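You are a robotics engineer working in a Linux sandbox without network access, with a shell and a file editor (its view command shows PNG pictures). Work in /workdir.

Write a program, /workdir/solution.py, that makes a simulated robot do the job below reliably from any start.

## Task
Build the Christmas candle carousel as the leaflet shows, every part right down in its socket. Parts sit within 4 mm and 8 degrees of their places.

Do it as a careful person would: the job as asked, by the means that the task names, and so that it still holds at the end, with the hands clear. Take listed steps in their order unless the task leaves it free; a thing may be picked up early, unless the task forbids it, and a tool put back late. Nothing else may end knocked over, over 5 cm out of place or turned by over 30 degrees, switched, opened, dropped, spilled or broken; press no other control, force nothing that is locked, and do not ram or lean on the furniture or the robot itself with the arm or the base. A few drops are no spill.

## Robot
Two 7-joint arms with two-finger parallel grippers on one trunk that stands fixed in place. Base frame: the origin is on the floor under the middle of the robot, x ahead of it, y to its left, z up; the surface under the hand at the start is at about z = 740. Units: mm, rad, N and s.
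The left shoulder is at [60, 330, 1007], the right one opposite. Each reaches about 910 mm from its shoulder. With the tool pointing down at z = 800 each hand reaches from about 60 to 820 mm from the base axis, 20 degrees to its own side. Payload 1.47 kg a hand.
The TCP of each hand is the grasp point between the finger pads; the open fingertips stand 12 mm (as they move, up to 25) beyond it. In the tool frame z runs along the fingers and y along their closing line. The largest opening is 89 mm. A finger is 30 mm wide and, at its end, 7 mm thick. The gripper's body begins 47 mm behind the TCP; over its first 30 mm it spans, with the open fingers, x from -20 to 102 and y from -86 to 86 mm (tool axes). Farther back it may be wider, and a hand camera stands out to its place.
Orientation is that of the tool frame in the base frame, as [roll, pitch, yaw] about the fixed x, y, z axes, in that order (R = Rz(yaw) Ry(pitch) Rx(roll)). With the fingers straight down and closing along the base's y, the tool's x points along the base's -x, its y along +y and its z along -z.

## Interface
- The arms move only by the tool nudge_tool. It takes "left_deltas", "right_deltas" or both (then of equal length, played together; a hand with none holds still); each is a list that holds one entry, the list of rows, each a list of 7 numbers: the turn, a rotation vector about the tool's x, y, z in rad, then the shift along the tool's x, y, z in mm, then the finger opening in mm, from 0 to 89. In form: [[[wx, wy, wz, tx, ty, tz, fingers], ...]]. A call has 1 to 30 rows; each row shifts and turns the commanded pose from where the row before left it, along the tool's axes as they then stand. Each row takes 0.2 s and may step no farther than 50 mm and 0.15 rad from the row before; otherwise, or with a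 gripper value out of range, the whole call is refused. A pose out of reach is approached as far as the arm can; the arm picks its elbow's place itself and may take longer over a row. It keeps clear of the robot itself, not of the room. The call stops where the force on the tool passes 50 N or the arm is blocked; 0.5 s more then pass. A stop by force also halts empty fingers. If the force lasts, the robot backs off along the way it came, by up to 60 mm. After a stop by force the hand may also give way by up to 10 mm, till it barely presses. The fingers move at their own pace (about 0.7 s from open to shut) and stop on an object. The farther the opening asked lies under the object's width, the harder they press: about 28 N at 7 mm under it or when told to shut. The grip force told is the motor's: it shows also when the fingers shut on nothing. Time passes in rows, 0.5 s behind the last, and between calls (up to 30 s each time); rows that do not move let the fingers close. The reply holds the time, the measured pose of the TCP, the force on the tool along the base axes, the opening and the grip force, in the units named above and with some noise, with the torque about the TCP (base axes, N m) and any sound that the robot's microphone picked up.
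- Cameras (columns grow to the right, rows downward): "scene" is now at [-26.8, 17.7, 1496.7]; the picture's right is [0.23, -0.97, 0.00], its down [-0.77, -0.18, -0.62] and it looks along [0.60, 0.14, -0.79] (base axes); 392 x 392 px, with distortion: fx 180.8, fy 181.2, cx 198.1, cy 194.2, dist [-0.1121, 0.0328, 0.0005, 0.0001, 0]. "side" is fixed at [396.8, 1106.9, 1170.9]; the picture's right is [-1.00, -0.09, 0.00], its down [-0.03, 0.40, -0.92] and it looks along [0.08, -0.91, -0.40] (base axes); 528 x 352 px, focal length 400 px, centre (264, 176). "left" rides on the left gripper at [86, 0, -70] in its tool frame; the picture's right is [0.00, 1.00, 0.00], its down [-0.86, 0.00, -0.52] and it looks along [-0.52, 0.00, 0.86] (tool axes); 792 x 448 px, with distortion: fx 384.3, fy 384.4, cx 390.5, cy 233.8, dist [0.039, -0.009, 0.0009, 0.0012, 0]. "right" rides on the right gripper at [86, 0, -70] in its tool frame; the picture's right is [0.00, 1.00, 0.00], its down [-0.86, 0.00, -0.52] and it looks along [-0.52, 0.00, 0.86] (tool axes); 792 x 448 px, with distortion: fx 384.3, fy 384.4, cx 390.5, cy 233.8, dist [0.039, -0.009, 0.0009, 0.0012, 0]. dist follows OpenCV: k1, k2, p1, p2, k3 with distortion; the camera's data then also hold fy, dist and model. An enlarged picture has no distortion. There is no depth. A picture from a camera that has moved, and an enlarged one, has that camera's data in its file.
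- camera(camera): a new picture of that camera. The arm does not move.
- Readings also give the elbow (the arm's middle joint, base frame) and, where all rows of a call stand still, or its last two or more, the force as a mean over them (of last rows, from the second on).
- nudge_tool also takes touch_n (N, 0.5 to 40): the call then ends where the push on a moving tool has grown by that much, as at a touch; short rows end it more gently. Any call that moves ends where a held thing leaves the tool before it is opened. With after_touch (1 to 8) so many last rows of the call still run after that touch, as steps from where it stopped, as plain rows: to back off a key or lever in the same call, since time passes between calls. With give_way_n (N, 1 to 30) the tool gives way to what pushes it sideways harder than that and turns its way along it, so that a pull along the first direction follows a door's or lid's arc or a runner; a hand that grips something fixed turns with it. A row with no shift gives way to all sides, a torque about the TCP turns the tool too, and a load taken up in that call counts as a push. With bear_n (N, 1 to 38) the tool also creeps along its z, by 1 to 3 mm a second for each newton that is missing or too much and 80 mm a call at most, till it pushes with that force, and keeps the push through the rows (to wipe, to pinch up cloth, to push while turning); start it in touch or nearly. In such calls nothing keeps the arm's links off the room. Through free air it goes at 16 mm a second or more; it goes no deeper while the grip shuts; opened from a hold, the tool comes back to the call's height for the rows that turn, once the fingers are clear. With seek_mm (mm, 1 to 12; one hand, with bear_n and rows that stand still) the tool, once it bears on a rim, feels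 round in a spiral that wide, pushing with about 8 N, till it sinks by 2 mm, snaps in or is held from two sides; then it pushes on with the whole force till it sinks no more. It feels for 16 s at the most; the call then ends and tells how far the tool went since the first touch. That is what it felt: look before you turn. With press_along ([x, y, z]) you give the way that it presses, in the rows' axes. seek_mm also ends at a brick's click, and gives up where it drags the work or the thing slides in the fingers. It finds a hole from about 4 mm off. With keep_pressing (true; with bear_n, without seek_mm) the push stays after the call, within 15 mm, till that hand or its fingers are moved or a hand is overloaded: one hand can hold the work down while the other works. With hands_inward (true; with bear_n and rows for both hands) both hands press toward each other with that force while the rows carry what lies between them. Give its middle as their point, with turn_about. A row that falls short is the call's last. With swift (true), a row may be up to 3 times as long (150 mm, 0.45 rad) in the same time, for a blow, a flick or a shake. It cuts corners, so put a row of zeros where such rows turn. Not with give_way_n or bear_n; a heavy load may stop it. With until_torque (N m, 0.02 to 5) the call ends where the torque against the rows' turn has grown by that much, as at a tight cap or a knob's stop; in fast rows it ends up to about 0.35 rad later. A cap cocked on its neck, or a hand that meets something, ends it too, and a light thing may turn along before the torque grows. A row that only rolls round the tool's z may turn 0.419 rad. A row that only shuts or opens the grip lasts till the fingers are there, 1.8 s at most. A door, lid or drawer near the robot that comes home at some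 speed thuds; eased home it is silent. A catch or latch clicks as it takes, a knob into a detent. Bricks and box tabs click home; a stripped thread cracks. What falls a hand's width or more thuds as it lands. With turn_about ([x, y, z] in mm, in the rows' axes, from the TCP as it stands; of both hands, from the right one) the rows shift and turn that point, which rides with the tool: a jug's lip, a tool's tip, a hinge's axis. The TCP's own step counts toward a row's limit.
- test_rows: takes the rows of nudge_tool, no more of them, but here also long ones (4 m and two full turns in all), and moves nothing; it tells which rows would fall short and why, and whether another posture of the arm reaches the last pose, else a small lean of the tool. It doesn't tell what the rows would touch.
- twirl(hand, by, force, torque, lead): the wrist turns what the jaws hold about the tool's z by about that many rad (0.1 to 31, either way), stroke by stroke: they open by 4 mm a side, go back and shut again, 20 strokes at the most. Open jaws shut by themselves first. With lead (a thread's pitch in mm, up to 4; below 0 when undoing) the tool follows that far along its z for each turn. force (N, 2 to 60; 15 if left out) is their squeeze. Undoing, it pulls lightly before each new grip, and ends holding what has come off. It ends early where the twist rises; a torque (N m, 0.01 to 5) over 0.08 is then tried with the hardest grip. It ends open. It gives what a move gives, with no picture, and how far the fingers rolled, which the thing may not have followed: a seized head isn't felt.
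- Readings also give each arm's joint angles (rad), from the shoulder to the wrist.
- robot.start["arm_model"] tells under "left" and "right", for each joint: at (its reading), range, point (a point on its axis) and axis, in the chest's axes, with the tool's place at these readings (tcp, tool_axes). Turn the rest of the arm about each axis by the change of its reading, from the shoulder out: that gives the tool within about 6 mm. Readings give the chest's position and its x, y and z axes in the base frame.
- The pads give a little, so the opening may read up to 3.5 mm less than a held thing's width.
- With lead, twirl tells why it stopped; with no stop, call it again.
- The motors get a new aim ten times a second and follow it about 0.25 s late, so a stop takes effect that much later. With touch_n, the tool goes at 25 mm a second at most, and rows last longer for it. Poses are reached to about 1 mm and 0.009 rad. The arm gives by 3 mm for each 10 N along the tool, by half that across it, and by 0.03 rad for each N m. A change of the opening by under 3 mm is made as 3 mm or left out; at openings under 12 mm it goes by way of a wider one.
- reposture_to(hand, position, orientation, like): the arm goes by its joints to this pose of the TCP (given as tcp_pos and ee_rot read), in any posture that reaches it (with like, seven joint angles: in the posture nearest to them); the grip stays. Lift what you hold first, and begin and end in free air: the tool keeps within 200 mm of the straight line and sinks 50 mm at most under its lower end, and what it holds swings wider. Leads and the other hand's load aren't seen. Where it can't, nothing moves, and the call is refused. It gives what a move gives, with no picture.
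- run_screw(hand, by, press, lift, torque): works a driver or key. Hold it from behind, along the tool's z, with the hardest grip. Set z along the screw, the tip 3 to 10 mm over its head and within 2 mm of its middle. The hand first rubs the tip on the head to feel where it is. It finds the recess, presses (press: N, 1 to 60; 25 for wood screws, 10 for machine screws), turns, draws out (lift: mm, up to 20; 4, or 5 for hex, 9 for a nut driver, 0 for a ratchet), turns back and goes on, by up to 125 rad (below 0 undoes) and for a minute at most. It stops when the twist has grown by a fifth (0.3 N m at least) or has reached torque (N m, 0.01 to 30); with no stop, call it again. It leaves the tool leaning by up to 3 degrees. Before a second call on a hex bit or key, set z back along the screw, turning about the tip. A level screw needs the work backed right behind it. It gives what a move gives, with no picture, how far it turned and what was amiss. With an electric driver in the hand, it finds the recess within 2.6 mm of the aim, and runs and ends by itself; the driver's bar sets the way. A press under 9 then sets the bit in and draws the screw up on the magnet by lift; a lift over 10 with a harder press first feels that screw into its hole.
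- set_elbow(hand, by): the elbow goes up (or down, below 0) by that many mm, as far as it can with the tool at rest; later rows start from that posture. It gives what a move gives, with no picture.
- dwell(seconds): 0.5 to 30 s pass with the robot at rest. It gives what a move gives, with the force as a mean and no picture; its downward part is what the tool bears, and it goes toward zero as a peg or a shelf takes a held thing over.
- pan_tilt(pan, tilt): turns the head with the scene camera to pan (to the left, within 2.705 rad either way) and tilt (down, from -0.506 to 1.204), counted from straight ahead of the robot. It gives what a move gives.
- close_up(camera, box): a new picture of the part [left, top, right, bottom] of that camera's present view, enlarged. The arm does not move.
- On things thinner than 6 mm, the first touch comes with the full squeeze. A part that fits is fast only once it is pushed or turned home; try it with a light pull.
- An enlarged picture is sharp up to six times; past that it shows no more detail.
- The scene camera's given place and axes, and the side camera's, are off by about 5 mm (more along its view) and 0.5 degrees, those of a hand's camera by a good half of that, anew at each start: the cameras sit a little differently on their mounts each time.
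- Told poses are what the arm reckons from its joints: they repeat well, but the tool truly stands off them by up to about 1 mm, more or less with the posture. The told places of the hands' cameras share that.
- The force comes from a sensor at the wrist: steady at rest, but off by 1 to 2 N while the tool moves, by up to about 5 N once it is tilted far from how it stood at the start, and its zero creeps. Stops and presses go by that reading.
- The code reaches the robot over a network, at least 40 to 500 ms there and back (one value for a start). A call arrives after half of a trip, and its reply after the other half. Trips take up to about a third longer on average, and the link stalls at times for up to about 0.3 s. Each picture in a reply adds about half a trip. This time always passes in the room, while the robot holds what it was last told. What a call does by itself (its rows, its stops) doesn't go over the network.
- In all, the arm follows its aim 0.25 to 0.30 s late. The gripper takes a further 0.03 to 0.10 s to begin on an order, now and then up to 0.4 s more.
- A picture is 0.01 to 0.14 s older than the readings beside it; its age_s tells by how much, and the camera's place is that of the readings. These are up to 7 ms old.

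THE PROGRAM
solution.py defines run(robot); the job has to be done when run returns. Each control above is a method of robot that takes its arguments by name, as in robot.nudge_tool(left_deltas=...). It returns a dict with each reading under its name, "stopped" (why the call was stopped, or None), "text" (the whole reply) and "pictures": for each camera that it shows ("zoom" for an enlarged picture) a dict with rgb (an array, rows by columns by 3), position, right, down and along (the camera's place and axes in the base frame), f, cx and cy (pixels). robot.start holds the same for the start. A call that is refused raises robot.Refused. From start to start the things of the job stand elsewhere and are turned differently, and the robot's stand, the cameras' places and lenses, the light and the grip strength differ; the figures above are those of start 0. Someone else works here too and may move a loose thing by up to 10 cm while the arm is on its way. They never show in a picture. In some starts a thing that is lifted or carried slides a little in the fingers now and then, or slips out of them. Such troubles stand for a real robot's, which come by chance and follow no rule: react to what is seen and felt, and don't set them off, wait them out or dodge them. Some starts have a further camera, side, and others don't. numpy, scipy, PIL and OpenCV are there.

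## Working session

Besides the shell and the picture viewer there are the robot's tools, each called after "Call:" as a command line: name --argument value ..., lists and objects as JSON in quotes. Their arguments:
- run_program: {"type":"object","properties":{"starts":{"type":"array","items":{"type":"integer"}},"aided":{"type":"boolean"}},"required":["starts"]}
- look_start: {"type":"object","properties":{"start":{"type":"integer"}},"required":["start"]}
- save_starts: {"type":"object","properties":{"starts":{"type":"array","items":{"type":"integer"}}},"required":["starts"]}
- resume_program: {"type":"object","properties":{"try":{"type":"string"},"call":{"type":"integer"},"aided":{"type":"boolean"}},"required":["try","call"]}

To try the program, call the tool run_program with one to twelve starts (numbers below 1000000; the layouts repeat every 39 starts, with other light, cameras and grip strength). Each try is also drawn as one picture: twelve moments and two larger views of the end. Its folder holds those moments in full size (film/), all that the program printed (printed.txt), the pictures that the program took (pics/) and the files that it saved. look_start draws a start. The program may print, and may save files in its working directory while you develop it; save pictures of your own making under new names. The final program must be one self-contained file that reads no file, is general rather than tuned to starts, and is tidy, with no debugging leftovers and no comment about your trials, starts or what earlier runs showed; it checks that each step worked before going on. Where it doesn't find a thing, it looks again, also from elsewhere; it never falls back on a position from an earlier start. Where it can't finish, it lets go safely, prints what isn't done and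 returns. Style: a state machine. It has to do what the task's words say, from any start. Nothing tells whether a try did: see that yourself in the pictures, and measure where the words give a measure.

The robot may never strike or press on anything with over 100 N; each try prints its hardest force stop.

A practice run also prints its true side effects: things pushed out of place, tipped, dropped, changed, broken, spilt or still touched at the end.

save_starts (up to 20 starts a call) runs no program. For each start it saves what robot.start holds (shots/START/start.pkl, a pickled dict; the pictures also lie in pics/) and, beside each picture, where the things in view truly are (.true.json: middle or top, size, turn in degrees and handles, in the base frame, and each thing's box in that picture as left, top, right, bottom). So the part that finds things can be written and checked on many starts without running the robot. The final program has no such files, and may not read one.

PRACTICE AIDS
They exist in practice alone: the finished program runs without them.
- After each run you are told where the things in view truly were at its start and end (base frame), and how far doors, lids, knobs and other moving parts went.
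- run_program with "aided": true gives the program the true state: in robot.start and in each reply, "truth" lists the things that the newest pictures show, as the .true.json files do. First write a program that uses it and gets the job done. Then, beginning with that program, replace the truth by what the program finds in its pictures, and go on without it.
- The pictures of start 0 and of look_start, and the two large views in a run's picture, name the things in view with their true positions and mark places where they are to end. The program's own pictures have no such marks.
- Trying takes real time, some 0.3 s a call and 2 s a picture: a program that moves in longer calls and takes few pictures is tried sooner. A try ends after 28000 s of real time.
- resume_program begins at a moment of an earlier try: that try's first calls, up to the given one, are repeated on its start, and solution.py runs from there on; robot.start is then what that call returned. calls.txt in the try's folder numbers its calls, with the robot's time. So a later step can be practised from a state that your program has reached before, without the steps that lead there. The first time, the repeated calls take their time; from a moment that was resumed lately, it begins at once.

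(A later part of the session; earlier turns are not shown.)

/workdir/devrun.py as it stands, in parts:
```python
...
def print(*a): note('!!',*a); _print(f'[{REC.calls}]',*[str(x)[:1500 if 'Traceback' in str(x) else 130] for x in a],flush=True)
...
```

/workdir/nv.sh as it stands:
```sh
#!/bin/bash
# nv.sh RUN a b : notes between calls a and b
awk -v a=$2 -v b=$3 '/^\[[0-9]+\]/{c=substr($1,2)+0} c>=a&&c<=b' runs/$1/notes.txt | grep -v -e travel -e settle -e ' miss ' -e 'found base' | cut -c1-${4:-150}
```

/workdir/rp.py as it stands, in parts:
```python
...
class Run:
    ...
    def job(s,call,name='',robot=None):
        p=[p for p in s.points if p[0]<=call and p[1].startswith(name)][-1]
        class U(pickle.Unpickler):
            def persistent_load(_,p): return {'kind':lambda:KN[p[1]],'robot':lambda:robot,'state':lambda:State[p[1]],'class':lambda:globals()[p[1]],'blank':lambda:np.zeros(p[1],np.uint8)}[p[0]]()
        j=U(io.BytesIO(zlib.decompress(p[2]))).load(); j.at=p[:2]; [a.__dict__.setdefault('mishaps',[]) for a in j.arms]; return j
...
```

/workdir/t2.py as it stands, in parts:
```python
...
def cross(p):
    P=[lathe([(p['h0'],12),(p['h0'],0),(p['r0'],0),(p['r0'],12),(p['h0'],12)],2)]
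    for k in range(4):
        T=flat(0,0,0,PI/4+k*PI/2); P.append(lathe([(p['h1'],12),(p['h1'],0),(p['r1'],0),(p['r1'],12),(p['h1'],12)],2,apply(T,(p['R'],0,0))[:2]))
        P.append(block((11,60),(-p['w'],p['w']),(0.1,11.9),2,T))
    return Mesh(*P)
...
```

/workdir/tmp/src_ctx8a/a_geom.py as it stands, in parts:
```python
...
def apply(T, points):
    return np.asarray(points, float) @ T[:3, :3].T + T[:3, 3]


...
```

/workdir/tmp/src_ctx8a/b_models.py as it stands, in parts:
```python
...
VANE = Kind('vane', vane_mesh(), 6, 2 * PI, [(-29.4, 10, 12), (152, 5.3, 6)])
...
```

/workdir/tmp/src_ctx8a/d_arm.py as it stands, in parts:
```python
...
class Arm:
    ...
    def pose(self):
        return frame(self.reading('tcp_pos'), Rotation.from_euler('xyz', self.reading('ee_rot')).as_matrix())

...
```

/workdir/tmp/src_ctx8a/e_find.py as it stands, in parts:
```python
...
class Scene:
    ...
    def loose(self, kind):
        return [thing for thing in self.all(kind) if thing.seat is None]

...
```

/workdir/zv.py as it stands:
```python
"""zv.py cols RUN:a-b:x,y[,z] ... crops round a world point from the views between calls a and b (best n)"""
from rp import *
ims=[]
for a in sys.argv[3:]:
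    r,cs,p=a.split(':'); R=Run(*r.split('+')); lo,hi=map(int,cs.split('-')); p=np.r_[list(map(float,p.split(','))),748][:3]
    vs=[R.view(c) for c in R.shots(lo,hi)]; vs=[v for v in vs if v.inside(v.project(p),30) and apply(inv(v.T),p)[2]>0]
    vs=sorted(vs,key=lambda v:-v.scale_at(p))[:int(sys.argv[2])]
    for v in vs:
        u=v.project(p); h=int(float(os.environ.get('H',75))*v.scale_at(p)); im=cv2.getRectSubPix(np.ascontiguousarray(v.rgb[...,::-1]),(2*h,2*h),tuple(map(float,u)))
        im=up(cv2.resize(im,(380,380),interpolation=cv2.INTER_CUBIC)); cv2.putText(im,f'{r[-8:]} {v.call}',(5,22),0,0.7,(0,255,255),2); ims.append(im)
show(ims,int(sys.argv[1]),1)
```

Call:
run_program --starts '[57,60,61,62,64,65,66,67,68,69,71,72]'

```text
start 57: the program ran to its end; ended at 1381 s after 705 calls; force stops 0; side effects: none; picture: runs/028_start57/film.png
truly, at the start (base frame, mm): carousel base middle [600.0, 31.0, 761.0], turned 81.0 degrees; carousel post middle [653.0, 406.0, 814.0], turned -66.0 degrees; small red candle middle [609.0, 386.0, 783.0], turned -66.0 degrees; carousel post middle [672.0, 364.0, 814.0], turned -66.0 degrees; small red candle middle [628.0, 344.0, 783.0], turned -66.0 degrees; carousel post middle [691.0, 322.0, 814.0], turned -66.0 degrees; small red candle middle [647.0, 302.0, 783.0], turned -66.0 degrees; carousel post middle [710.0, 280.0, 814.0], turned -66.0 degrees; small red candle middle [666.0, 260.0, 783.0], turned -66.0 degrees; carousel turntable middle [480.0, 268.0, 832.0], turned -89.0 degrees; little fir tree middle [446.0, 79.0, 769.0], turned -15.0 degrees; little fir tree middle [428.0, -112.0, 769.0], turned -60.0 degrees; little fir tree middle [358.0, -159.0, 769.0], turned 0.0 degrees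; carousel cross middle [455.0, 442.0, 746.0], turned -133.0 degrees; carousel hub middle [428.0, -210.0, 750.0], turned -57.0 degrees; carousel vane middle [511.0, -169.0, 762.0], turned 90.0 degrees
truly, at the end (base frame, mm): carousel base middle [544.0, -3.0, 761.0], turned 77.0 degrees; carousel post middle [486.0, -40.0, 829.0], turned -101.0 degrees; small red candle middle [563.0, 79.0, 798.0], turned 68.0 degrees; carousel post middle [581.0, -62.0, 829.0], turned -62.0 degrees; small red candle middle [526.0, -86.0, 798.0], turned -157.0 degrees; carousel post middle [603.0, 33.0, 829.0], turned 18.0 degrees; small red candle middle [627.0, -22.0, 798.0], turned -19.0 degrees; carousel post middle [507.0, 55.0, 829.0], turned -88.0 degrees; small red candle middle [461.0, 16.0, 798.0], turned 120.0 degrees; carousel turntable middle [544.0, -4.0, 852.0], turned -117.0 degrees; little fir tree middle [572.0, -18.0, 820.0], turned -178.0 degrees; little fir tree middle [518.0, -21.0, 819.0], turned -135.0 degrees; little fir tree middle [542.0, 27.0, 820.0], turned 61.0 degrees; carousel cross middle [545.0, -4.0, 890.0], turned 167.0 degrees; carousel hub middle [543.0, -4.0, 941.0], turned -43.0 degrees; carousel vane middle [559.0, 64.0, 951.0], turned 77.0 degrees
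[705] The carousel is built.

start 60: the program ran to its end; ended at 1776 s after 919 calls; force stops 0; side effects: none; picture: runs/028_start60/film.png
truly, at the start (base frame, mm): carousel base middle [623.0, 100.0, 761.0], turned -97.0 degrees; carousel post middle [705.0, 425.0, 814.0], turned -101.0 degrees; small red candle middle [658.0, 434.0, 783.0], turned -101.0 degrees; carousel post middle [697.0, 379.0, 814.0], turned -101.0 degrees; small red candle middle [649.0, 388.0, 783.0], turned -101.0 degrees; carousel post middle [688.0, 334.0, 814.0], turned -101.0 degrees; small red candle middle [641.0, 343.0, 783.0], turned -101.0 degrees; carousel post middle [680.0, 289.0, 814.0], turned -101.0 degrees; small red candle middle [633.0, 298.0, 783.0], turned -101.0 degrees; carousel turntable middle [432.0, 217.0, 832.0], turned 175.0 degrees; little fir tree middle [425.0, 98.0, 769.0], turned 170.0 degrees; little fir tree middle [444.0, -145.0, 769.0], turned 82.0 degrees; little fir tree middle [435.0, -76.0, 769.0], turned 157.0 degrees; carousel cross middle [504.0, 471.0, 746.0], turned -58.0 degrees; carousel hub middle [462.0, -236.0, 750.0], turned 72.0 degrees; carousel vane middle [589.0, -396.0, 746.0], turned 7.0 degrees
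truly, at the end (base frame, mm): carousel base middle [556.0, 45.0, 761.0], turned -105.0 degrees; carousel post middle [496.0, 11.0, 829.0], turned 164.0 degrees; small red candle middle [474.0, 67.0, 798.0], turned 64.0 degrees; carousel post middle [521.0, 105.0, 829.0], turned -135.0 degrees; small red candle middle [638.0, 23.0, 798.0], turned -177.0 degrees; carousel post middle [615.0, 80.0, 829.0], turned -165.0 degrees; small red candle middle [578.0, 128.0, 798.0], turned -84.0 degrees; carousel post middle [590.0, -15.0, 829.0], turned 180.0 degrees; small red candle middle [534.0, -37.0, 798.0], turned 174.0 degrees; carousel turntable middle [556.0, 45.0, 852.0], turned 167.0 degrees; little fir tree middle [549.0, 15.0, 819.0], turned -157.0 degrees; little fir tree middle [533.0, 67.0, 820.0], turned -165.0 degrees; little fir tree middle [586.0, 54.0, 820.0], turned -130.0 degrees; carousel cross middle [556.0, 45.0, 890.0], turned -105.0 degrees; carousel hub middle [555.0, 45.0, 941.0], turned 91.0 degrees; carousel vane middle [612.0, -461.0, 752.0], turned -23.0 degrees
[557] PICK: the vane at [588, -396, 747] is not where it was
[688] CHOOSE: no hand can take a vane to its seat
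[718] CHOOSE: no hand can take a vane to its seat
[747] CHOOSE: no hand can take a vane to its seat
[776] CHOOSE: no hand can take a vane to its seat
[802] CHOOSE: no hand can take a vane to its seat
[832] CHOOSE: no hand can take a vane to its seat
[861] CHOOSE: no hand can take a vane to its seat
[888] CHOOSE: no hand can take a vane to its seat
[918] CHOOSE: no hand can take a vane to its seat
[919] Not done, still to be built in: 1 x vane

start 61: the program ran to its end; ended at 1385 s after 702 calls; force stops 0; side effects: none; picture: runs/028_start61/film.png
truly, at the start (base frame, mm): carousel base middle [564.0, 44.0, 761.0], turned -93.0 degrees; carousel post middle [639.0, 337.0, 814.0], turned -81.0 degrees; small red candle middle [591.0, 330.0, 783.0], turned -81.0 degrees; carousel post middle [646.0, 292.0, 814.0], turned -81.0 degrees; small red candle middle [598.0, 284.0, 783.0], turned -81.0 degrees; carousel post middle [653.0, 246.0, 814.0], turned -81.0 degrees; small red candle middle [605.0, 239.0, 783.0], turned -81.0 degrees; carousel post middle [660.0, 201.0, 814.0], turned -81.0 degrees; small red candle middle [612.0, 194.0, 783.0], turned -81.0 degrees; carousel turntable middle [368.0, 184.0, 832.0], turned -16.0 degrees; little fir tree middle [356.0, -155.0, 769.0], turned 18.0 degrees; little fir tree middle [358.0, -54.0, 769.0], turned -141.0 degrees; little fir tree middle [338.0, -221.0, 769.0], turned -148.0 degrees; carousel cross middle [468.0, 381.0, 746.0], turned -44.0 degrees; carousel hub middle [425.0, -344.0, 750.0], turned -10.0 degrees; carousel vane middle [511.0, -169.0, 762.0], turned 90.0 degrees
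truly, at the end (base frame, mm): carousel base middle [564.0, 44.0, 761.0], turned -93.0 degrees; carousel post middle [610.0, -7.0, 829.0], turned -64.0 degrees; small red candle middle [568.0, 128.0, 798.0], turned 5.0 degrees; carousel post middle [512.0, -3.0, 829.0], turned -94.0 degrees; small red candle middle [560.0, -41.0, 798.0], turned -105.0 degrees; carousel post middle [615.0, 90.0, 829.0], turned -17.0 degrees; small red candle middle [479.0, 47.0, 798.0], turned 107.0 degrees; carousel post middle [517.0, 94.0, 829.0], turned -93.0 degrees; small red candle middle [648.0, 40.0, 798.0], turned -31.0 degrees; carousel turntable middle [563.0, 44.0, 852.0], turned -33.0 degrees; little fir tree middle [578.0, 15.0, 820.0], turned -62.0 degrees; little fir tree middle [533.0, 45.0, 819.0], turned -16.0 degrees; little fir tree middle [581.0, 70.0, 820.0], turned -107.0 degrees; carousel cross middle [564.0, 43.0, 890.0], turned -93.0 degrees; carousel hub middle [563.0, 43.0, 941.0], turned 29.0 degrees; carousel vane middle [564.0, 113.0, 952.0], turned 89.0 degrees
[702] The carousel is built.

start 62: the program ran to its end; ended at 1118 s after 678 calls; force stops 0; side effects: none; picture: runs/028_start62/film.png
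truly, at the start (base frame, mm): carousel base middle [501.0, 203.0, 761.0], turned -86.0 degrees; carousel post middle [592.0, 520.0, 814.0], turned -92.0 degrees; small red candle middle [544.0, 522.0, 783.0], turned -92.0 degrees; carousel post middle [590.0, 474.0, 814.0], turned -92.0 degrees; small red candle middle [542.0, 476.0, 783.0], turned -92.0 degrees; carousel post middle [589.0, 428.0, 814.0], turned -92.0 degrees; small red candle middle [541.0, 430.0, 783.0], turned -92.0 degrees; carousel post middle [587.0, 382.0, 814.0], turned -92.0 degrees; small red candle middle [539.0, 384.0, 783.0], turned -92.0 degrees; carousel turntable middle [405.0, 469.0, 832.0], turned 77.0 degrees; little fir tree middle [400.0, -5.0, 769.0], turned -92.0 degrees; little fir tree middle [422.0, -63.0, 769.0], turned 36.0 degrees; little fir tree middle [360.0, 228.0, 769.0], turned -64.0 degrees; carousel cross middle [441.0, 658.0, 746.0], turned 117.0 degrees; carousel hub middle [367.0, -206.0, 750.0], turned 154.0 degrees; carousel vane middle [522.0, -3.0, 762.0], turned 90.0 degrees
truly, at the end (base frame, mm): carousel base middle [501.0, 203.0, 761.0], turned -86.0 degrees; carousel post middle [449.0, 249.0, 829.0], turned -116.0 degrees; small red candle middle [586.0, 209.0, 798.0], turned -167.0 degrees; carousel post middle [455.0, 152.0, 829.0], turned 126.0 degrees; small red candle middle [416.0, 198.0, 798.0], turned 79.0 degrees; carousel post middle [546.0, 255.0, 829.0], turned -175.0 degrees; small red candle middle [507.0, 119.0, 798.0], turned 109.0 degrees; carousel post middle [553.0, 158.0, 829.0], turned 170.0 degrees; small red candle middle [495.0, 288.0, 798.0], turned -4.0 degrees; carousel turntable middle [500.0, 204.0, 852.0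], turned 49.0 degrees; little fir tree middle [530.0, 214.0, 820.0], turned -32.0 degrees; little fir tree middle [495.0, 173.0, 819.0], turned -17.0 degrees; little fir tree middle [476.0, 224.0, 819.0], turned -58.0 degrees; carousel cross middle [501.0, 203.0, 890.0], turned 4.0 degrees; carousel hub middle [500.0, 203.0, 941.0], turned -161.0 degrees; carousel vane middle [552.0, 158.0, 951.0], turned -41.0 degrees
[529] PICK: the vane at [823, -72, 746] is not where it was
[678] The carousel is built.

start 64: the program ran to its end; ended at 1821 s after 893 calls; force stops 0; side effects: none; picture: runs/028_start64/film.png
truly, at the start (base frame, mm): carousel base middle [655.0, 128.0, 761.0], turned 169.0 degrees; carousel post middle [700.0, 482.0, 814.0], turned -65.0 degrees; small red candle middle [657.0, 462.0, 783.0], turned -65.0 degrees; carousel post middle [720.0, 440.0, 814.0], turned -65.0 degrees; small red candle middle [676.0, 420.0, 783.0], turned -65.0 degrees; carousel post middle [739.0, 398.0, 814.0], turned -65.0 degrees; small red candle middle [695.0, 378.0, 783.0], turned -65.0 degrees; carousel post middle [758.0, 357.0, 814.0], turned -65.0 degrees; small red candle middle [715.0, 336.0, 783.0], turned -65.0 degrees; carousel turntable middle [464.0, 337.0, 837.0], turned -86.0 degrees; little fir tree middle [437.0, 138.0, 769.0], turned 69.0 degrees; little fir tree middle [502.0, -72.0, 769.0], turned -70.0 degrees; little fir tree middle [398.0, -169.0, 769.0], turned 43.0 degrees; carousel cross middle [520.0, 514.0, 746.0], turned -41.0 degrees; carousel hub middle [458.0, 23.0, 750.0], turned 161.0 degrees; carousel vane middle [487.0, -179.0, 746.0], turned -104.0 degrees
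truly, at the end (base frame, mm): carousel base middle [612.0, 152.0, 761.0], turned 177.0 degrees; carousel post middle [566.0, 203.0, 829.0], turned -92.0 degrees; small red candle middle [697.0, 148.0, 798.0], turned -22.0 degrees; carousel post middle [663.0, 198.0, 829.0], turned -139.0 degrees; small red candle middle [528.0, 156.0, 798.0], turned 116.0 degrees; carousel post middle [658.0, 101.0, 829.0], turned 72.0 degrees; small red candle middle [616.0, 237.0, 798.0], turned 87.0 degrees; carousel post middle [561.0, 106.0, 829.0], turned -90.0 degrees; small red candle middle [608.0, 67.0, 798.0], turned -100.0 degrees; carousel turntable middle [612.0, 151.0, 852.0], turned -105.0 degrees; little fir tree middle [590.0, 130.0, 819.0], turned -32.0 degrees; little fir tree middle [643.0, 143.0, 819.0], turned -57.0 degrees; little fir tree middle [604.0, 181.0, 820.0], turned 158.0 degrees; carousel cross middle [612.0, 152.0, 890.0], turned -93.0 degrees; carousel hub middle [613.0, 150.0, 941.0], turned -165.0 degrees; carousel vane middle [679.0, 168.0, 952.0], turned 15.0 degrees
[663] CHOOSE: no hand can take a vane to its seat
[692] CHOOSE: no hand can take a vane to its seat
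[721] CHOOSE: no hand can take a vane to its seat
[750] CHOOSE: no hand can take a vane to its seat
[776] CHOOSE: no hand can take a vane to its seat
[806] CHOOSE: no hand can take a vane to its seat
[835] CHOOSE: no hand can take a vane to its seat
[862] CHOOSE: no hand can take a vane to its seat
[892] CHOOSE: no hand can take a vane to its seat
[893] Not done, still to be built in: 1 x vane

start 65: the program ran to its end; ended at 1417 s after 764 calls; force stops 0; side effects: none; picture: runs/028_start65/film.png
truly, at the start (base frame, mm): carousel base middle [677.0, 94.0, 761.0], turned -85.0 degrees; carousel post middle [742.0, 419.0, 814.0], turned -101.0 degrees; small red candle middle [695.0, 428.0, 783.0], turned -101.0 degrees; carousel post middle [733.0, 374.0, 814.0], turned -101.0 degrees; small red candle middle [686.0, 383.0, 783.0], turned -101.0 degrees; carousel post middle [724.0, 328.0, 814.0], turned -101.0 degrees; small red candle middle [677.0, 338.0, 783.0], turned -101.0 degrees; carousel post middle [715.0, 283.0, 814.0], turned -101.0 degrees; small red candle middle [668.0, 293.0, 783.0], turned -101.0 degrees; carousel turntable middle [579.0, 317.0, 832.0], turned -91.0 degrees; little fir tree middle [483.0, 69.0, 769.0], turned 110.0 degrees; little fir tree middle [607.0, -262.0, 769.0], turned 114.0 degrees; little fir tree middle [878.0, -197.0, 769.0], turned -171.0 degrees; carousel cross middle [731.0, 574.0, 746.0], turned -83.0 degrees; carousel hub middle [514.0, -253.0, 750.0], turned 60.0 degrees; carousel vane middle [512.0, -386.0, 746.0], turned -110.0 degrees
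truly, at the end (base frame, mm): carousel base middle [604.0, 139.0, 761.0], turned -79.0 degrees; carousel post middle [643.0, 196.0, 829.0], turned 117.0 degrees; small red candle middle [520.0, 122.0, 798.0], turned 24.0 degrees; carousel post middle [565.0, 81.0, 829.0], turned -108.0 degrees; small red candle middle [688.0, 155.0, 798.0], turned -158.0 degrees; carousel post middle [661.0, 100.0, 829.0], turned -167.0 degrees; small red candle middle [621.0, 55.0, 798.0], turned 123.0 degrees; carousel post middle [547.0, 178.0, 829.0], turned -92.0 degrees; small red candle middle [588.0, 222.0, 798.0], turned -10.0 degrees; carousel turntable middle [605.0, 138.0, 852.0], turned -110.0 degrees; little fir tree middle [634.0, 128.0, 819.0], turned 141.0 degrees; little fir tree middle [599.0, 169.0, 819.0], turned 84.0 degrees; little fir tree middle [581.0, 119.0, 820.0], turned -152.0 degrees; carousel cross middle [605.0, 139.0, 890.0], turned -79.0 degrees; carousel hub middle [606.0, 139.0, 941.0], turned 87.0 degrees; carousel vane middle [602.0, 70.0, 951.0], turned -93.0 degrees
[764] The carousel is built.

start 66: the program ran to its end; ended at 1100 s after 701 calls; force stops 0; side effects: none; picture: runs/028_start66/film.png
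truly, at the start (base frame, mm): carousel base middle [557.0, 41.0, 761.0], turned -83.0 degrees; carousel post middle [607.0, 394.0, 814.0], turned -86.0 degrees; small red candle middle [559.0, 390.0, 783.0], turned -86.0 degrees; carousel post middle [610.0, 348.0, 814.0], turned -86.0 degrees; small red candle middle [562.0, 344.0, 783.0], turned -86.0 degrees; carousel post middle [613.0, 302.0, 814.0], turned -86.0 degrees; small red candle middle [565.0, 298.0, 783.0], turned -86.0 degrees; carousel post middle [616.0, 256.0, 814.0], turned -86.0 degrees; small red candle middle [569.0, 253.0, 783.0], turned -86.0 degrees; carousel turntable middle [362.0, 62.0, 832.0], turned -68.0 degrees; little fir tree middle [365.0, -258.0, 769.0], turned 130.0 degrees; little fir tree middle [342.0, -164.0, 769.0], turned 4.0 degrees; little fir tree middle [396.0, -400.0, 769.0], turned 134.0 degrees; carousel cross middle [458.0, 531.0, 746.0], turned -176.0 degrees; carousel hub middle [474.0, -468.0, 750.0], turned 13.0 degrees; carousel vane middle [491.0, -140.0, 746.0], turned -140.0 degrees
truly, at the end (base frame, mm): carousel base middle [557.0, 41.0, 761.0], turned -83.0 degrees; carousel post middle [599.0, 95.0, 829.0], turned -172.0 degrees; small red candle middle [546.0, 125.0, 798.0], turned 13.0 degrees; carousel post middle [502.0, 84.0, 829.0], turned -113.0 degrees; small red candle middle [567.0, -43.0, 798.0], turned -99.0 degrees; carousel post middle [514.0, -14.0, 829.0], turned -82.0 degrees; small red candle middle [641.0, 51.0, 798.0], turned -7.0 degrees; carousel post middle [611.0, -2.0, 829.0], turned -56.0 degrees; small red candle middle [472.0, 31.0, 798.0], turned 119.0 degrees; carousel turntable middle [557.0, 41.0, 852.0],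 turned -82.0 degrees; little fir tree middle [587.0, 46.0, 819.0], turned 117.0 degrees; little fir tree middle [545.0, 12.0, 820.0], turned -53.0 degrees; little fir tree middle [537.0, 66.0, 819.0], turned -91.0 degrees; carousel cross middle [557.0, 41.0, 890.0], turned 97.0 degrees; carousel hub middle [558.0, 42.0, 941.0], turned 69.0 degrees; carousel vane middle [583.0, 106.0, 950.0], turned 69.0 degrees
[701] The carousel is built.

start 67: the program ran to its end; ended at 1286 s after 714 calls; force stops 0; side effects: none; picture: runs/028_start67/film.png
truly, at the start (base frame, mm): carousel base middle [592.0, 169.0, 761.0], turned -92.0 degrees; carousel post middle [722.0, 499.0, 814.0], turned -102.0 degrees; small red candle middle [675.0, 508.0, 783.0], turned -102.0 degrees; carousel post middle [713.0, 454.0, 814.0], turned -102.0 degrees; small red candle middle [666.0, 463.0, 783.0], turned -102.0 degrees; carousel post middle [704.0, 409.0, 814.0], turned -102.0 degrees; small red candle middle [657.0, 418.0, 783.0], turned -102.0 degrees; carousel post middle [695.0, 364.0, 814.0], turned -102.0 degrees; small red candle middle [648.0, 373.0, 783.0], turned -102.0 degrees; carousel turntable middle [440.0, 490.0, 832.0], turned 165.0 degrees; little fir tree middle [455.0, -70.0, 769.0], turned -158.0 degrees; little fir tree middle [437.0, 304.0, 769.0], turned 161.0 degrees; little fir tree middle [513.0, 26.0, 769.0], turned -86.0 degrees; carousel cross middle [627.0, 631.0, 746.0], turned 119.0 degrees; carousel hub middle [417.0, -164.0, 750.0], turned 107.0 degrees; carousel vane middle [630.0, -10.0, 746.0], turned -17.0 degrees
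truly, at the end (base frame, mm): carousel base middle [592.0, 169.0, 761.0], turned -92.0 degrees; carousel post middle [639.0, 118.0, 829.0], turned -4.0 degrees; small red candle middle [507.0, 171.0, 798.0], turned 127.0 degrees; carousel post middle [544.0, 219.0, 829.0], turned -108.0 degrees; small red candle middle [595.0, 253.0, 798.0], turned -88.0 degrees; carousel post middle [541.0, 122.0, 829.0], turned 180.0 degrees; small red candle middle [589.0, 84.0, 798.0], turned 86.0 degrees; carousel post middle [642.0, 216.0, 829.0], turned 177.0 degrees; small red candle middle [677.0, 166.0, 798.0], turned -163.0 degrees; carousel turntable middle [592.0, 169.0, 852.0], turned 136.0 degrees; little fir tree middle [569.0, 147.0, 820.0], turned 122.0 degrees; little fir tree middle [622.0, 161.0, 820.0], turned 163.0 degrees; little fir tree middle [583.0, 199.0, 819.0], turned 56.0 degrees; carousel cross middle [592.0, 169.0, 890.0], turned 88.0 degrees; carousel hub middle [592.0, 170.0, 941.0], turned 153.0 degrees; carousel vane middle [595.0, 101.0, 952.0], turned -87.0 degrees
[714] The carousel is built.

start 68: the program ran to its end; ended at 1043 s after 627 calls; force stops 0; side effects: none; picture: runs/028_start68/film.png
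truly, at the start (base frame, mm): carousel base middle [508.0, 152.0, 761.0], turned -86.0 degrees; carousel post middle [654.0, 442.0, 814.0], turned -92.0 degrees; small red candle middle [607.0, 444.0, 783.0], turned -92.0 degrees; carousel post middle [652.0, 396.0, 814.0], turned -92.0 degrees; small red candle middle [605.0, 398.0, 783.0], turned -92.0 degrees; carousel post middle [650.0, 350.0, 814.0], turned -92.0 degrees; small red candle middle [603.0, 352.0, 783.0], turned -92.0 degrees; carousel post middle [648.0, 304.0, 814.0], turned -92.0 degrees; small red candle middle [601.0, 306.0, 783.0], turned -92.0 degrees; carousel turntable middle [462.0, 352.0, 832.0], turned 45.0 degrees; little fir tree middle [345.0, -187.0, 769.0], turned 83.0 degrees; little fir tree middle [410.0, -168.0, 769.0], turned 8.0 degrees; little fir tree middle [381.0, 14.0, 769.0], turned 84.0 degrees; carousel cross middle [412.0, 577.0, 746.0], turned 155.0 degrees; carousel hub middle [372.0, -78.0, 750.0], turned -171.0 degrees; carousel vane middle [511.0, -69.0, 762.0], turned 90.0 degrees
truly, at the end (base frame, mm): carousel base middle [508.0, 152.0, 761.0], turned -86.0 degrees; carousel post middle [456.0, 197.0, 829.0], turned -115.0 degrees; small red candle middle [593.0, 158.0, 798.0], turned -162.0 degrees; carousel post middle [462.0, 100.0, 829.0], turned 127.0 degrees; small red candle middle [503.0, 237.0, 798.0], turned -67.0 degrees; carousel post middle [560.0, 106.0, 829.0], turned 171.0 degrees; small red candle middle [423.0, 146.0, 798.0], turned 102.0 degrees; carousel post middle [554.0, 203.0, 829.0], turned -105.0 degrees; small red candle middle [514.0, 67.0, 798.0], turned -119.0 degrees; carousel turntable middle [508.0, 152.0, 852.0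], turned 20.0 degrees; little fir tree middle [497.0, 181.0, 819.0], turned -65.0 degrees; little fir tree middle [539.0, 147.0, 820.0], turned 4.0 degrees; little fir tree middle [487.0, 128.0, 819.0], turned -5.0 degrees; carousel cross middle [508.0, 152.0, 890.0], turned 94.0 degrees; carousel hub middle [507.0, 153.0, 941.0], turned -159.0 degrees; carousel vane middle [454.0, 196.0, 950.0], turned 141.0 degrees
[627] The carousel is built.

start 69: the program ran to its end; ended at 1258 s after 694 calls; force stops 0; side effects: none; picture: runs/028_start69/film.png
truly, at the start (base frame, mm): carousel base middle [592.0, -3.0, 761.0], turned 126.0 degrees; carousel post middle [629.0, 329.0, 814.0], turned -76.0 degrees; small red candle middle [582.0, 317.0, 783.0], turned -76.0 degrees; carousel post middle [640.0, 284.0, 814.0], turned -76.0 degrees; small red candle middle [593.0, 273.0, 783.0], turned -76.0 degrees; carousel post middle [651.0, 240.0, 814.0], turned -76.0 degrees; small red candle middle [605.0, 228.0, 783.0], turned -76.0 degrees; carousel post middle [662.0, 195.0, 814.0], turned -76.0 degrees; small red candle middle [616.0, 183.0, 783.0], turned -76.0 degrees; carousel turntable middle [363.0, 148.0, 832.0], turned 18.0 degrees; little fir tree middle [414.0, -44.0, 769.0], turned 174.0 degrees; little fir tree middle [452.0, -210.0, 769.0], turned -128.0 degrees; little fir tree middle [516.0, -182.0, 769.0], turned -101.0 degrees; carousel cross middle [448.0, 394.0, 746.0], turned -74.0 degrees; carousel hub middle [447.0, -418.0, 750.0], turned 86.0 degrees; carousel vane middle [414.0, -313.0, 746.0], turned 69.0 degrees
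truly, at the end (base frame, mm): carousel base middle [550.0, 28.0, 761.0], turned 133.0 degrees; carousel post middle [552.0, 97.0, 829.0], turned -48.0 degrees; small red candle middle [612.0, 87.0, 798.0], turned -25.0 degrees; carousel post middle [481.0, 30.0, 829.0], turned -108.0 degrees; small red candle middle [609.0, -34.0, 798.0], turned -56.0 degrees; carousel post middle [619.0, 26.0, 829.0], turned 40.0 degrees; small red candle middle [489.0, -30.0, 798.0], turned -146.0 degrees; carousel post middle [548.0, -40.0, 829.0], turned -110.0 degrees; small red candle middle [492.0, 90.0, 798.0], turned 75.0 degrees; carousel turntable middle [550.0, 29.0, 852.0], turned 14.0 degrees; little fir tree middle [528.0, 7.0, 820.0], turned 83.0 degrees; little fir tree middle [580.0, 20.0, 820.0], turned 174.0 degrees; little fir tree middle [542.0, 58.0, 819.0], turned 20.0 degrees; carousel cross middle [551.0, 28.0, 890.0], turned -47.0 degrees; carousel hub middle [550.0, 29.0, 941.0], turned 149.0 degrees; carousel vane middle [549.0, -40.0, 950.0], turned -91.0 degrees
[694] The carousel is built.

start 71: the program ran to its end; ended at 1402 s after 712 calls; force stops 0; side effects: none; picture: runs/028_start71/film.png
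truly, at the start (base frame, mm): carousel base middle [674.0, 98.0, 761.0], turned -104.0 degrees; carousel post middle [789.0, 452.0, 814.0], turned -85.0 degrees; small red candle middle [741.0, 448.0, 783.0], turned -85.0 degrees; carousel post middle [793.0, 407.0, 814.0], turned -85.0 degrees; small red candle middle [745.0, 403.0, 783.0], turned -85.0 degrees; carousel post middle [796.0, 361.0, 814.0], turned -85.0 degrees; small red candle middle [749.0, 357.0, 783.0], turned -85.0 degrees; carousel post middle [800.0, 315.0, 814.0], turned -85.0 degrees; small red candle middle [752.0, 311.0, 783.0], turned -85.0 degrees; carousel turntable middle [476.0, 267.0, 837.0], turned -79.0 degrees; little fir tree middle [517.0, -91.0, 769.0], turned -176.0 degrees; little fir tree middle [465.0, -79.0, 769.0], turned -147.0 degrees; little fir tree middle [533.0, -199.0, 769.0], turned 29.0 degrees; carousel cross middle [567.0, 431.0, 746.0], turned 124.0 degrees; carousel hub middle [517.0, -375.0, 750.0], turned -152.0 degrees; carousel vane middle [667.0, -398.0, 746.0], turned -176.0 degrees
truly, at the end (base frame, mm): carousel base middle [533.0, 52.0, 761.0], turned -120.0 degrees; carousel post middle [599.0, 70.0, 829.0], turned -172.0 degrees; small red candle middle [459.0, 95.0, 798.0], turned -180.0 degrees; carousel post middle [466.0, 35.0, 829.0], turned -124.0 degrees; small red candle middle [576.0, 125.0, 798.0], turned 71.0 degrees; carousel post middle [515.0, 119.0, 829.0], turned -152.0 degrees; small red candle middle [606.0, 9.0, 798.0], turned 138.0 degrees; carousel post middle [550.0, -15.0, 829.0], turned -53.0 degrees; small red candle middle [490.0, -21.0, 798.0], turned -91.0 degrees; carousel turntable middle [534.0, 52.0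, 852.0], turned -106.0 degrees; little fir tree middle [511.0, 30.0, 819.0], turned 170.0 degrees; little fir tree middle [564.0, 43.0, 819.0], turned -138.0 degrees; little fir tree middle [525.0, 82.0, 820.0], turned 121.0 degrees; carousel cross middle [533.0, 52.0, 890.0], turned 60.0 degrees; carousel hub middle [534.0, 51.0, 941.0], turned -104.0 degrees; carousel vane middle [601.0, 70.0, 951.0], turned 16.0 degrees
[620] SET_DOWN: the vane has slipped from the right hand
[712] The carousel is built.

start 72: the program ran to its end; ended at 1152 s after 690 calls; force stops 0; side effects: none; picture: runs/028_start72/film.png
truly, at the start (base frame, mm): carousel base middle [522.0, -7.0, 761.0], turned -21.0 degrees; carousel post middle [602.0, 336.0, 814.0], turned -57.0 degrees; small red candle middle [562.0, 310.0, 783.0], turned -57.0 degrees; carousel post middle [627.0, 298.0, 814.0], turned -57.0 degrees; small red candle middle [587.0, 272.0, 783.0], turned -57.0 degrees; carousel post middle [653.0, 260.0, 814.0], turned -57.0 degrees; small red candle middle [613.0, 233.0, 783.0], turned -57.0 degrees; carousel post middle [678.0, 221.0, 814.0], turned -57.0 degrees; small red candle middle [638.0, 195.0, 783.0], turned -57.0 degrees; carousel turntable middle [438.0, 228.0, 837.0], turned -73.0 degrees; little fir tree middle [349.0, -192.0, 769.0], turned 88.0 degrees; little fir tree middle [345.0, -311.0, 769.0], turned 52.0 degrees; little fir tree middle [353.0, -60.0, 769.0], turned 25.0 degrees; carousel cross middle [493.0, 492.0, 746.0], turned 23.0 degrees; carousel hub middle [496.0, -504.0, 750.0], turned -28.0 degrees; carousel vane middle [402.0, -473.0, 746.0], turned -98.0 degrees
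truly, at the end (base frame, mm): carousel base middle [522.0, -7.0, 761.0], turned -21.0 degrees; carousel post middle [458.0, -36.0, 829.0], turned -98.0 degrees; small red candle middle [601.0, -37.0, 798.0], turned -33.0 degrees; carousel post middle [493.0, 56.0, 829.0], turned -49.0 degrees; small red candle middle [552.0, 72.0, 798.0], turned 49.0 degrees; carousel post middle [550.0, -70.0, 829.0], turned -129.0 degrees; small red candle middle [442.0, 22.0, 798.0], turned 123.0 degrees; carousel post middle [585.0, 22.0, 829.0], turned -4.0 degrees; small red candle middle [492.0, -87.0, 798.0], turned -110.0 degrees; carousel turntable middle [521.0, -7.0, 852.0], turned -95.0 degrees; little fir tree middle [553.0, -10.0, 820.0], turned 58.0 degrees; little fir tree middle [508.0, 21.0, 820.0], turned 163.0 degrees; little fir tree middle [503.0, -33.0, 819.0], turned -52.0 degrees; carousel cross middle [522.0, -8.0, 890.0], turned 69.0 degrees; carousel hub middle [521.0, -8.0, 941.0], turned 25.0 degrees; carousel vane middle [514.0, -77.0, 950.0], turned -95.0 degrees
[552] PICK: the vane at [666, -336, 757] is not where it was
[690] The carousel is built.
```

```bash
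cd /workdir; ./nv.sh 028_start60 545 720 260 | grep -v -e ' hold' -e ' in ' | head -70; echo ======; ./nv.sh 028_start64 655 695 900 | tail -8
```

```text
[546] RELEASE t=911 real=1631
   found hub at [556, 44, 941] [-0.23 -0.88  0.05] [-4.   0.9  0. ] z 930.81 0.99 1.0 246
   found vane at [557, 112, 953] [-0.07  0.03  0.32] [-1.9 -0.4  0.2] z 951.44 0.99 0.92 146
   seated vane 1 [0.04 0.07 0.32] [-0.4  1.9  0.2]
[549] CHOOSE t=914 real=1644
[549] PICK t=914 real=1649
   plan vane at [588, -396, 747] right CARRY 7.9 lean 0 cost 4.5
   found vane at [588, -396, 747] [0.25 6.41 1.45] [-175.8  -19.3   23.3] z 755.31 0.02 0.0 444
!! PICK: the vane at [588, -396, 747] is not where it was
[557] RECOVER t=931 real=1664
[559] SURVEY t=935 real=1667
   review vane at [588, -396, 747] [-0.6  0.7 -0.3] 0.01 0.0
   review tree at [586, 54, 819] [0.2 0.4 1.6] 0.65 0.81
   review tree at [549, 15, 819] [-0.1 -0.   0.3] 0.7 0.83
   review tree at [534, 66, 817] [-0.1  0.1 -0.4] 0.81 0.6
   scene leaflet at [932, 105, 871]; base at [556, 45, 761]; turntable at [556, 45, 852]*; cross at [557, 46, 890]*; post rack at [669, 360, 749]; vane rack at [645, -208, 751]; post at [590, -15, 829]*; post at [615, 80, 829]*; post at [496, 10, 829]*; post a
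[587] CHOOSE t=983 real=1781
[587] PICK t=983 real=1804
   plan vane at [838, -247, 747] right SET_DOWN 12.7 lean 30 cost 7.2
   found vane at [838, -247, 747] [ 0.24  1.   -0.28] [0.2 0.6 0.4] z 753.89 0.93 0.97 363
   down [ 0.21 -0.16 -0.85] [-0.6 -0.8  0.2] None
   grip 7.9 12.7 28.2 [-0.8 -0.8  1.6]
   lifted 7.9 [-0.6 -0.9  0. ] 0.2
[599] SET_DOWN t=1030 real=1837
[604] RELEASE t=1038 real=1846
   found vane at [480, -320, 745] [ 0.32 -0.8   1.42] [ 0.  -0.1  1.8] z 753.73 0.95 0.96 332
[609] CHOOSE t=1043 real=1852
[609] PICK t=1043 real=1854
   plan vane at [482, -320, 747] right CARRY 7.9 lean 0 cost 3.6
   found vane at [482, -320, 747] [ 0.55 -0.07  0.13] [ 0.2  0.2 -0.1] z 753.86 0.9 0.94 386
   down [-0.52 -0.58 -0.14] [-0.1  0.7  0.2] None
   grip 7.9 7.9 27.9 [-0.3  0.6  0.3]
   lifted 7.9 [-0.3  0.8  0. ] 0.2
   slid? 0.81 0.72 0.91 0.87 [-0.8 -0.7 -1. ]
[620] CARRY t=1059 real=1871
[623] INSERT t=1066 real=1879
   found hub at [556, 44, 941] [ 0.46 -0.41  0.51] [-0.2 -0.3 -0.2] z 931.34 0.96 0.97 236
   found hub at [557, 43, 941] [-0.06 -0.09 -0.65] [0.1 0.2 0. ] z 930.69 0.93 0.99 597
[629] RELEASE t=1077 real=1898
   found hub at [557, 43, 941] [0.03 1.44 0.17] [-3.6 -3.8  1. ] z 930.85 0.97 0.99 208
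   found vane at [495, 80, 947] [-0.22 -0.09  0.24] [-0.6 -1.8 -0.1] z 949.36 0.98 0.94 165
   seated vane 2 [0.13 0.19 0.25] [-0.3  1.9 -0.1]
[632] CHOOSE t=1080 real=1915
[632] PICK t=1080 real=1933
   plan vane at [721, -92, 747] right SET_DOWN 15.8 lean 10 cost 7.8
   found vane at [721, -92, 747] [ 0.26 -0.35 -0.29] [ 0.4  0.4 -0. ] z 753.39 0.99 0.95 346
   down [ 0.35  0.22 -0.2 ] [-0.5  0.1 -0.2] None
   grip 7.9 15.8 28.5 [0.2 0.  4.4]
   lifted 7.9 [-0.6  0.2 -0.4] 0.2
[652] SET_DOWN t=1121 real=1967
[656] RELEASE t=1129 real=1975
   found vane at [481, -320, 745] [ 0.3  -1.08  1.63] [ 0.4 -0.2  1.5] z 753.51 0.94 0.94 351
[661] CHOOSE t=1134 real=1981
[661] PICK t=1134 real=1983
   plan vane at [483, -321, 746] right CARRY 7.9 lean 0 cost 3.6
   found vane at [483, -321, 746] [0.2  0.76 0.35] [-0.2 -0.2  0.2] z 753.87 0.9 0.93 392
   down [-0.78  0.31 -0.02] [-0.2  0.5  0.2] None
   grip 7.9 7.9 27.4 [-0.3  0.5  0.5]
   lifted 7.9 [-0.3  0.7 -0.1] 0.3
   slid? 0.73 0.58 0.83 0.75 [-0.8 -0.7 -1.1]
[674] CARRY t=1154 real=2003
[676] INSERT t=1160 real=2010
   found hub at [556, 45, 941] [-0.68  0.96  0.46] [ 0.4 -0.1  0.1] z 931.31 0.94 0.99 199
   found hub at [555, 46, 941] [-0.21  0.09 -0.39] [-0.   0.2  0. ] z 930.92 0.96 1.0 482
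[685] RELEASE t=1174 real=2041
   found hub at [555, 46, 941] [ 0.22 -0.74 -0.11] [ 4.6 -0.4  0.3] z 930.8 0.94 0.99 172
   found vane at [555, -25, 950] [-0.2   0.03  0.16] [ 2.  -0.2  0. ] z 950.25 0.94 0.94 140
   seated vane 4 [-0.03 -0.19  0.17] [ 0.2  2.  -0.1]
[688] CHOOSE t=1177 real=2051
!! CHOOSE: no hand can take a vane to its seat
======
   review vane at [894, -123, 747] [-0.8 -1.3 -0.1] 0.7 0.86
   weak vane at [894, -124, 747] 1.55
   scene leaflet at [930, 222, 871]; base at [612, 152, 760]; turntable at [612, 153, 854]*; cross at [612, 152, 891]*; post rack at [706, 409, 750]; vane rack at [630, -167, 750]; post at [658, 101, 829]*; post at [663, 198, 828]*; post at [560, 106, 828]*; post at [565, 203, 828]*; candle at [697, 148, 799]*; candle at [608, 67, 798]*; candle at [616, 238, 799]*; candle at [527, 156, 798]*; hub at [612, 151, 941]*; vane at [564, 198, 957]*; vane at [595, 83, 946]*; vane at [679, 168, 952]*; vane at [661, 101, 947]*; vane at [546, 131, 951]*; tree at [642, 145, 821]*; tree at [590, 132, 821]*; tree at [604, 182, 820]*; stand at [464, 338, 752]; vane at [894, -124, 747];
[692] CHOOSE t=1271 real=2063
!! CHOOSE: no hand can take a vane to its seat
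[692] RECOVER t=1271 real=2064
[692] SURVEY t=1271 real=2064
   scene leaflet at [929, 223, 872]; base at [611, 153, 762]; turntable at [612, 150, 854]*; cross at [613, 154, 890]*; post rack at [706, 409, 750]; vane rack at [629, -166, 752]; post at [657, 102, 830]*; post at [662, 200, 829]*; post at [560, 107, 829]*; post at [564, 204, 829]*; candle at [697, 149, 800]*; candle at [607, 68, 799]*; candle at [615, 239, 800]*; candle at [526, 157, 799]*; hub at [612, 151, 943]*; vane at [563, 199, 959]*; vane at [594, 84, 947]*; vane at [679, 169, 953]*; vane at [661, 102, 947]*; vane at [545, 132, 954]*; tree at [642, 144, 821]*; tree at [590, 130, 821]*; tree at [604, 181, 821]*; stand at [464, 338, 752]; vane at [893, -122, 747];
```

```bash
cd /workdir && grep "scene" runs/028_start60/notes.txt | tail -1 | grep -o "vane at [^;]*"; grep -m1 "scene" runs/028_start64/notes.txt | grep -o "vane at [^;]*"; H=110 python zv.py 4 4 028_start60:688-718:612,-461 028_start64:663-692:894,-124 && echo ok
```

```text
vane at [495, 9, 945]*
vane at [614, 10, 955]*
vane at [555, -25, 949]*
vane at [494, 78, 948]*
vane at [553, 114, 954]*
vane at [612, -461, 753]
vane at [634, -102, 763]
vane at [624, -234, 764]
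vane at [488, -178, 747]
vane at [756, -258, 747]
vane at [601, -361, 746]
vane at [894, -123, 747]
ok
```

View /workdir/tmp/m.png

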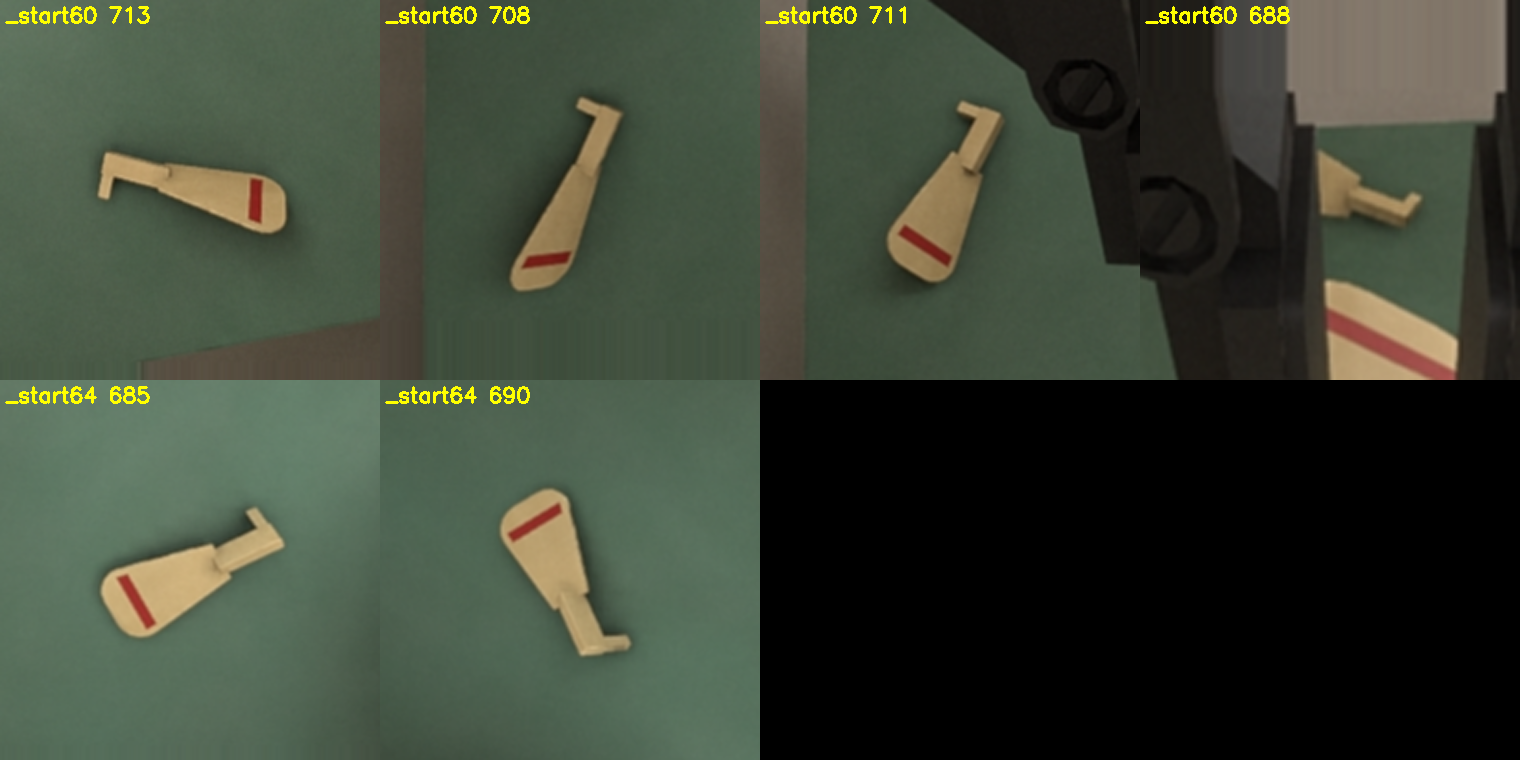

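```bash
cd /workdir && cat > t48.py <<'EOF'
from rp import *
from scipy.spatial import ConvexHull
for run,c in (('028_start60',688),('028_start64',663)):
    R=Run(run); job=R.job(c,'CHOOSE'); t=job.scene.loose(VANE)[0]
    print(t,t.pose[:3,3],Rotation.from_matrix(t.pose[:3,:3]).as_euler('xyz',degrees=True),apply(t.pose,VANE.mesh.V)[:,2].min())
# stable rests
m=VANE.mesh
vol=[];
def com(V,F):
    a,b,c=(V[F[:,k]] for k in range(3)); v=np.einsum('nd,nd->n',a,np.cross(b,c))/6
    return v.sum(),(v[:,None]*(a+b+c)/4).sum(0)/v.sum()
ps=[com(V,F) for V,F,_ in m.pieces[:3]]; C=sum(v*c for v,c in ps)/sum(v for v,_ in ps); print('com',C,[v for v,_ in ps])
H=ConvexHull(m.V); seen=[]
for eq,s in zip(H.equations,H.simplices):
    n=eq[:3]; d=-(n@C+eq[3]); p=C+d*n
    if any(np.allclose(n,x,atol=1e-3) for x in seen): continue
    if (H.equations[:,:3]@p+H.equations[:,3]).max()<1e-6:
        seen.append(n); z=-n
        print('rest roll',np.degrees(np.arctan2(z[1],z[2])).round(1),'pitch',np.degrees(-np.arcsin(z[0])).round(1),'com height',d.round(2))
for roll in range(-180,180,10):
    best=min((-(m.V@z).min()+C@z,p) for p in np.arange(-25,25,0.5) for z in [Rotation.from_euler('xyz',(roll,p,0),degrees=True).as_matrix()[2]])
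    print(roll,round(best[0],1),best[1],end=' | ')
EOF
python t48.py
```

```text
vane at [612, -462, 752] [ 567.4  -445.02  743.65] [-84.36  -9.36 -22.54] 738.8709270693231
vane at [894, -123, 747] [870.12 -81.41 753.36] [-29.53   9.72 -61.2 ] 739.8013994975292
com [42.61  0.    5.08] [np.float64(495.7686), np.float64(3446.7107499999997), np.float64(4557.615500000002)]
rest roll -85.7 pitch -9.5 com height 11.89
rest roll -29.4 pitch 10.0 com height 10.51
rest roll 152.0 pitch 5.2 com height 6.82
rest roll 180.0 pitch -90.0 com height 46.26
rest roll 62.0 pitch 81.9 com height 57.98
rest roll 0.0 pitch 90.0 com height 57.54
rest roll -118.0 pitch 81.9 com height 58.07
-180 9.4 -3.5 | -170 11.3 -5.0 | -160 12.8 -6.5 | -150 14.0 -8.0 | -140 14.7 -9.0 | -130 15.0 -9.5 | -120 14.8 -10.0 | -110 14.3 -10.5 | -100 13.4 -10.5 | -90 12.3 -10.0 | -80 12.2 -7.5 | -70 12.4 -4.0 | -60 12.1 0.0 | -50 11.7 4.0 | -40 11.1 7.5 | -30 10.6 10.0 | -20 11.7 9.5 | -10 13.4 8.0 | 0 14.7 5.5 | 10 16.4 3.5 | 20 17.5 1.5 | 30 18.2 -0.5 | 40 18.4 -2.5 | 50 17.9 -4.5 | 60 17.0 -6.5 | 70 15.6 -8.0 | 80 13.9 -9.5 | 90 12.3 -10.0 | 100 11.8 -8.5 | 110 11.2 -6.5 | 120 9.9 -4.0 | 130 8.5 -1.5 | 140 7.3 1.5 | 150 7.0 4.5 | 160 7.1 3.0 | 170 8.0 -1.0 | 
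```

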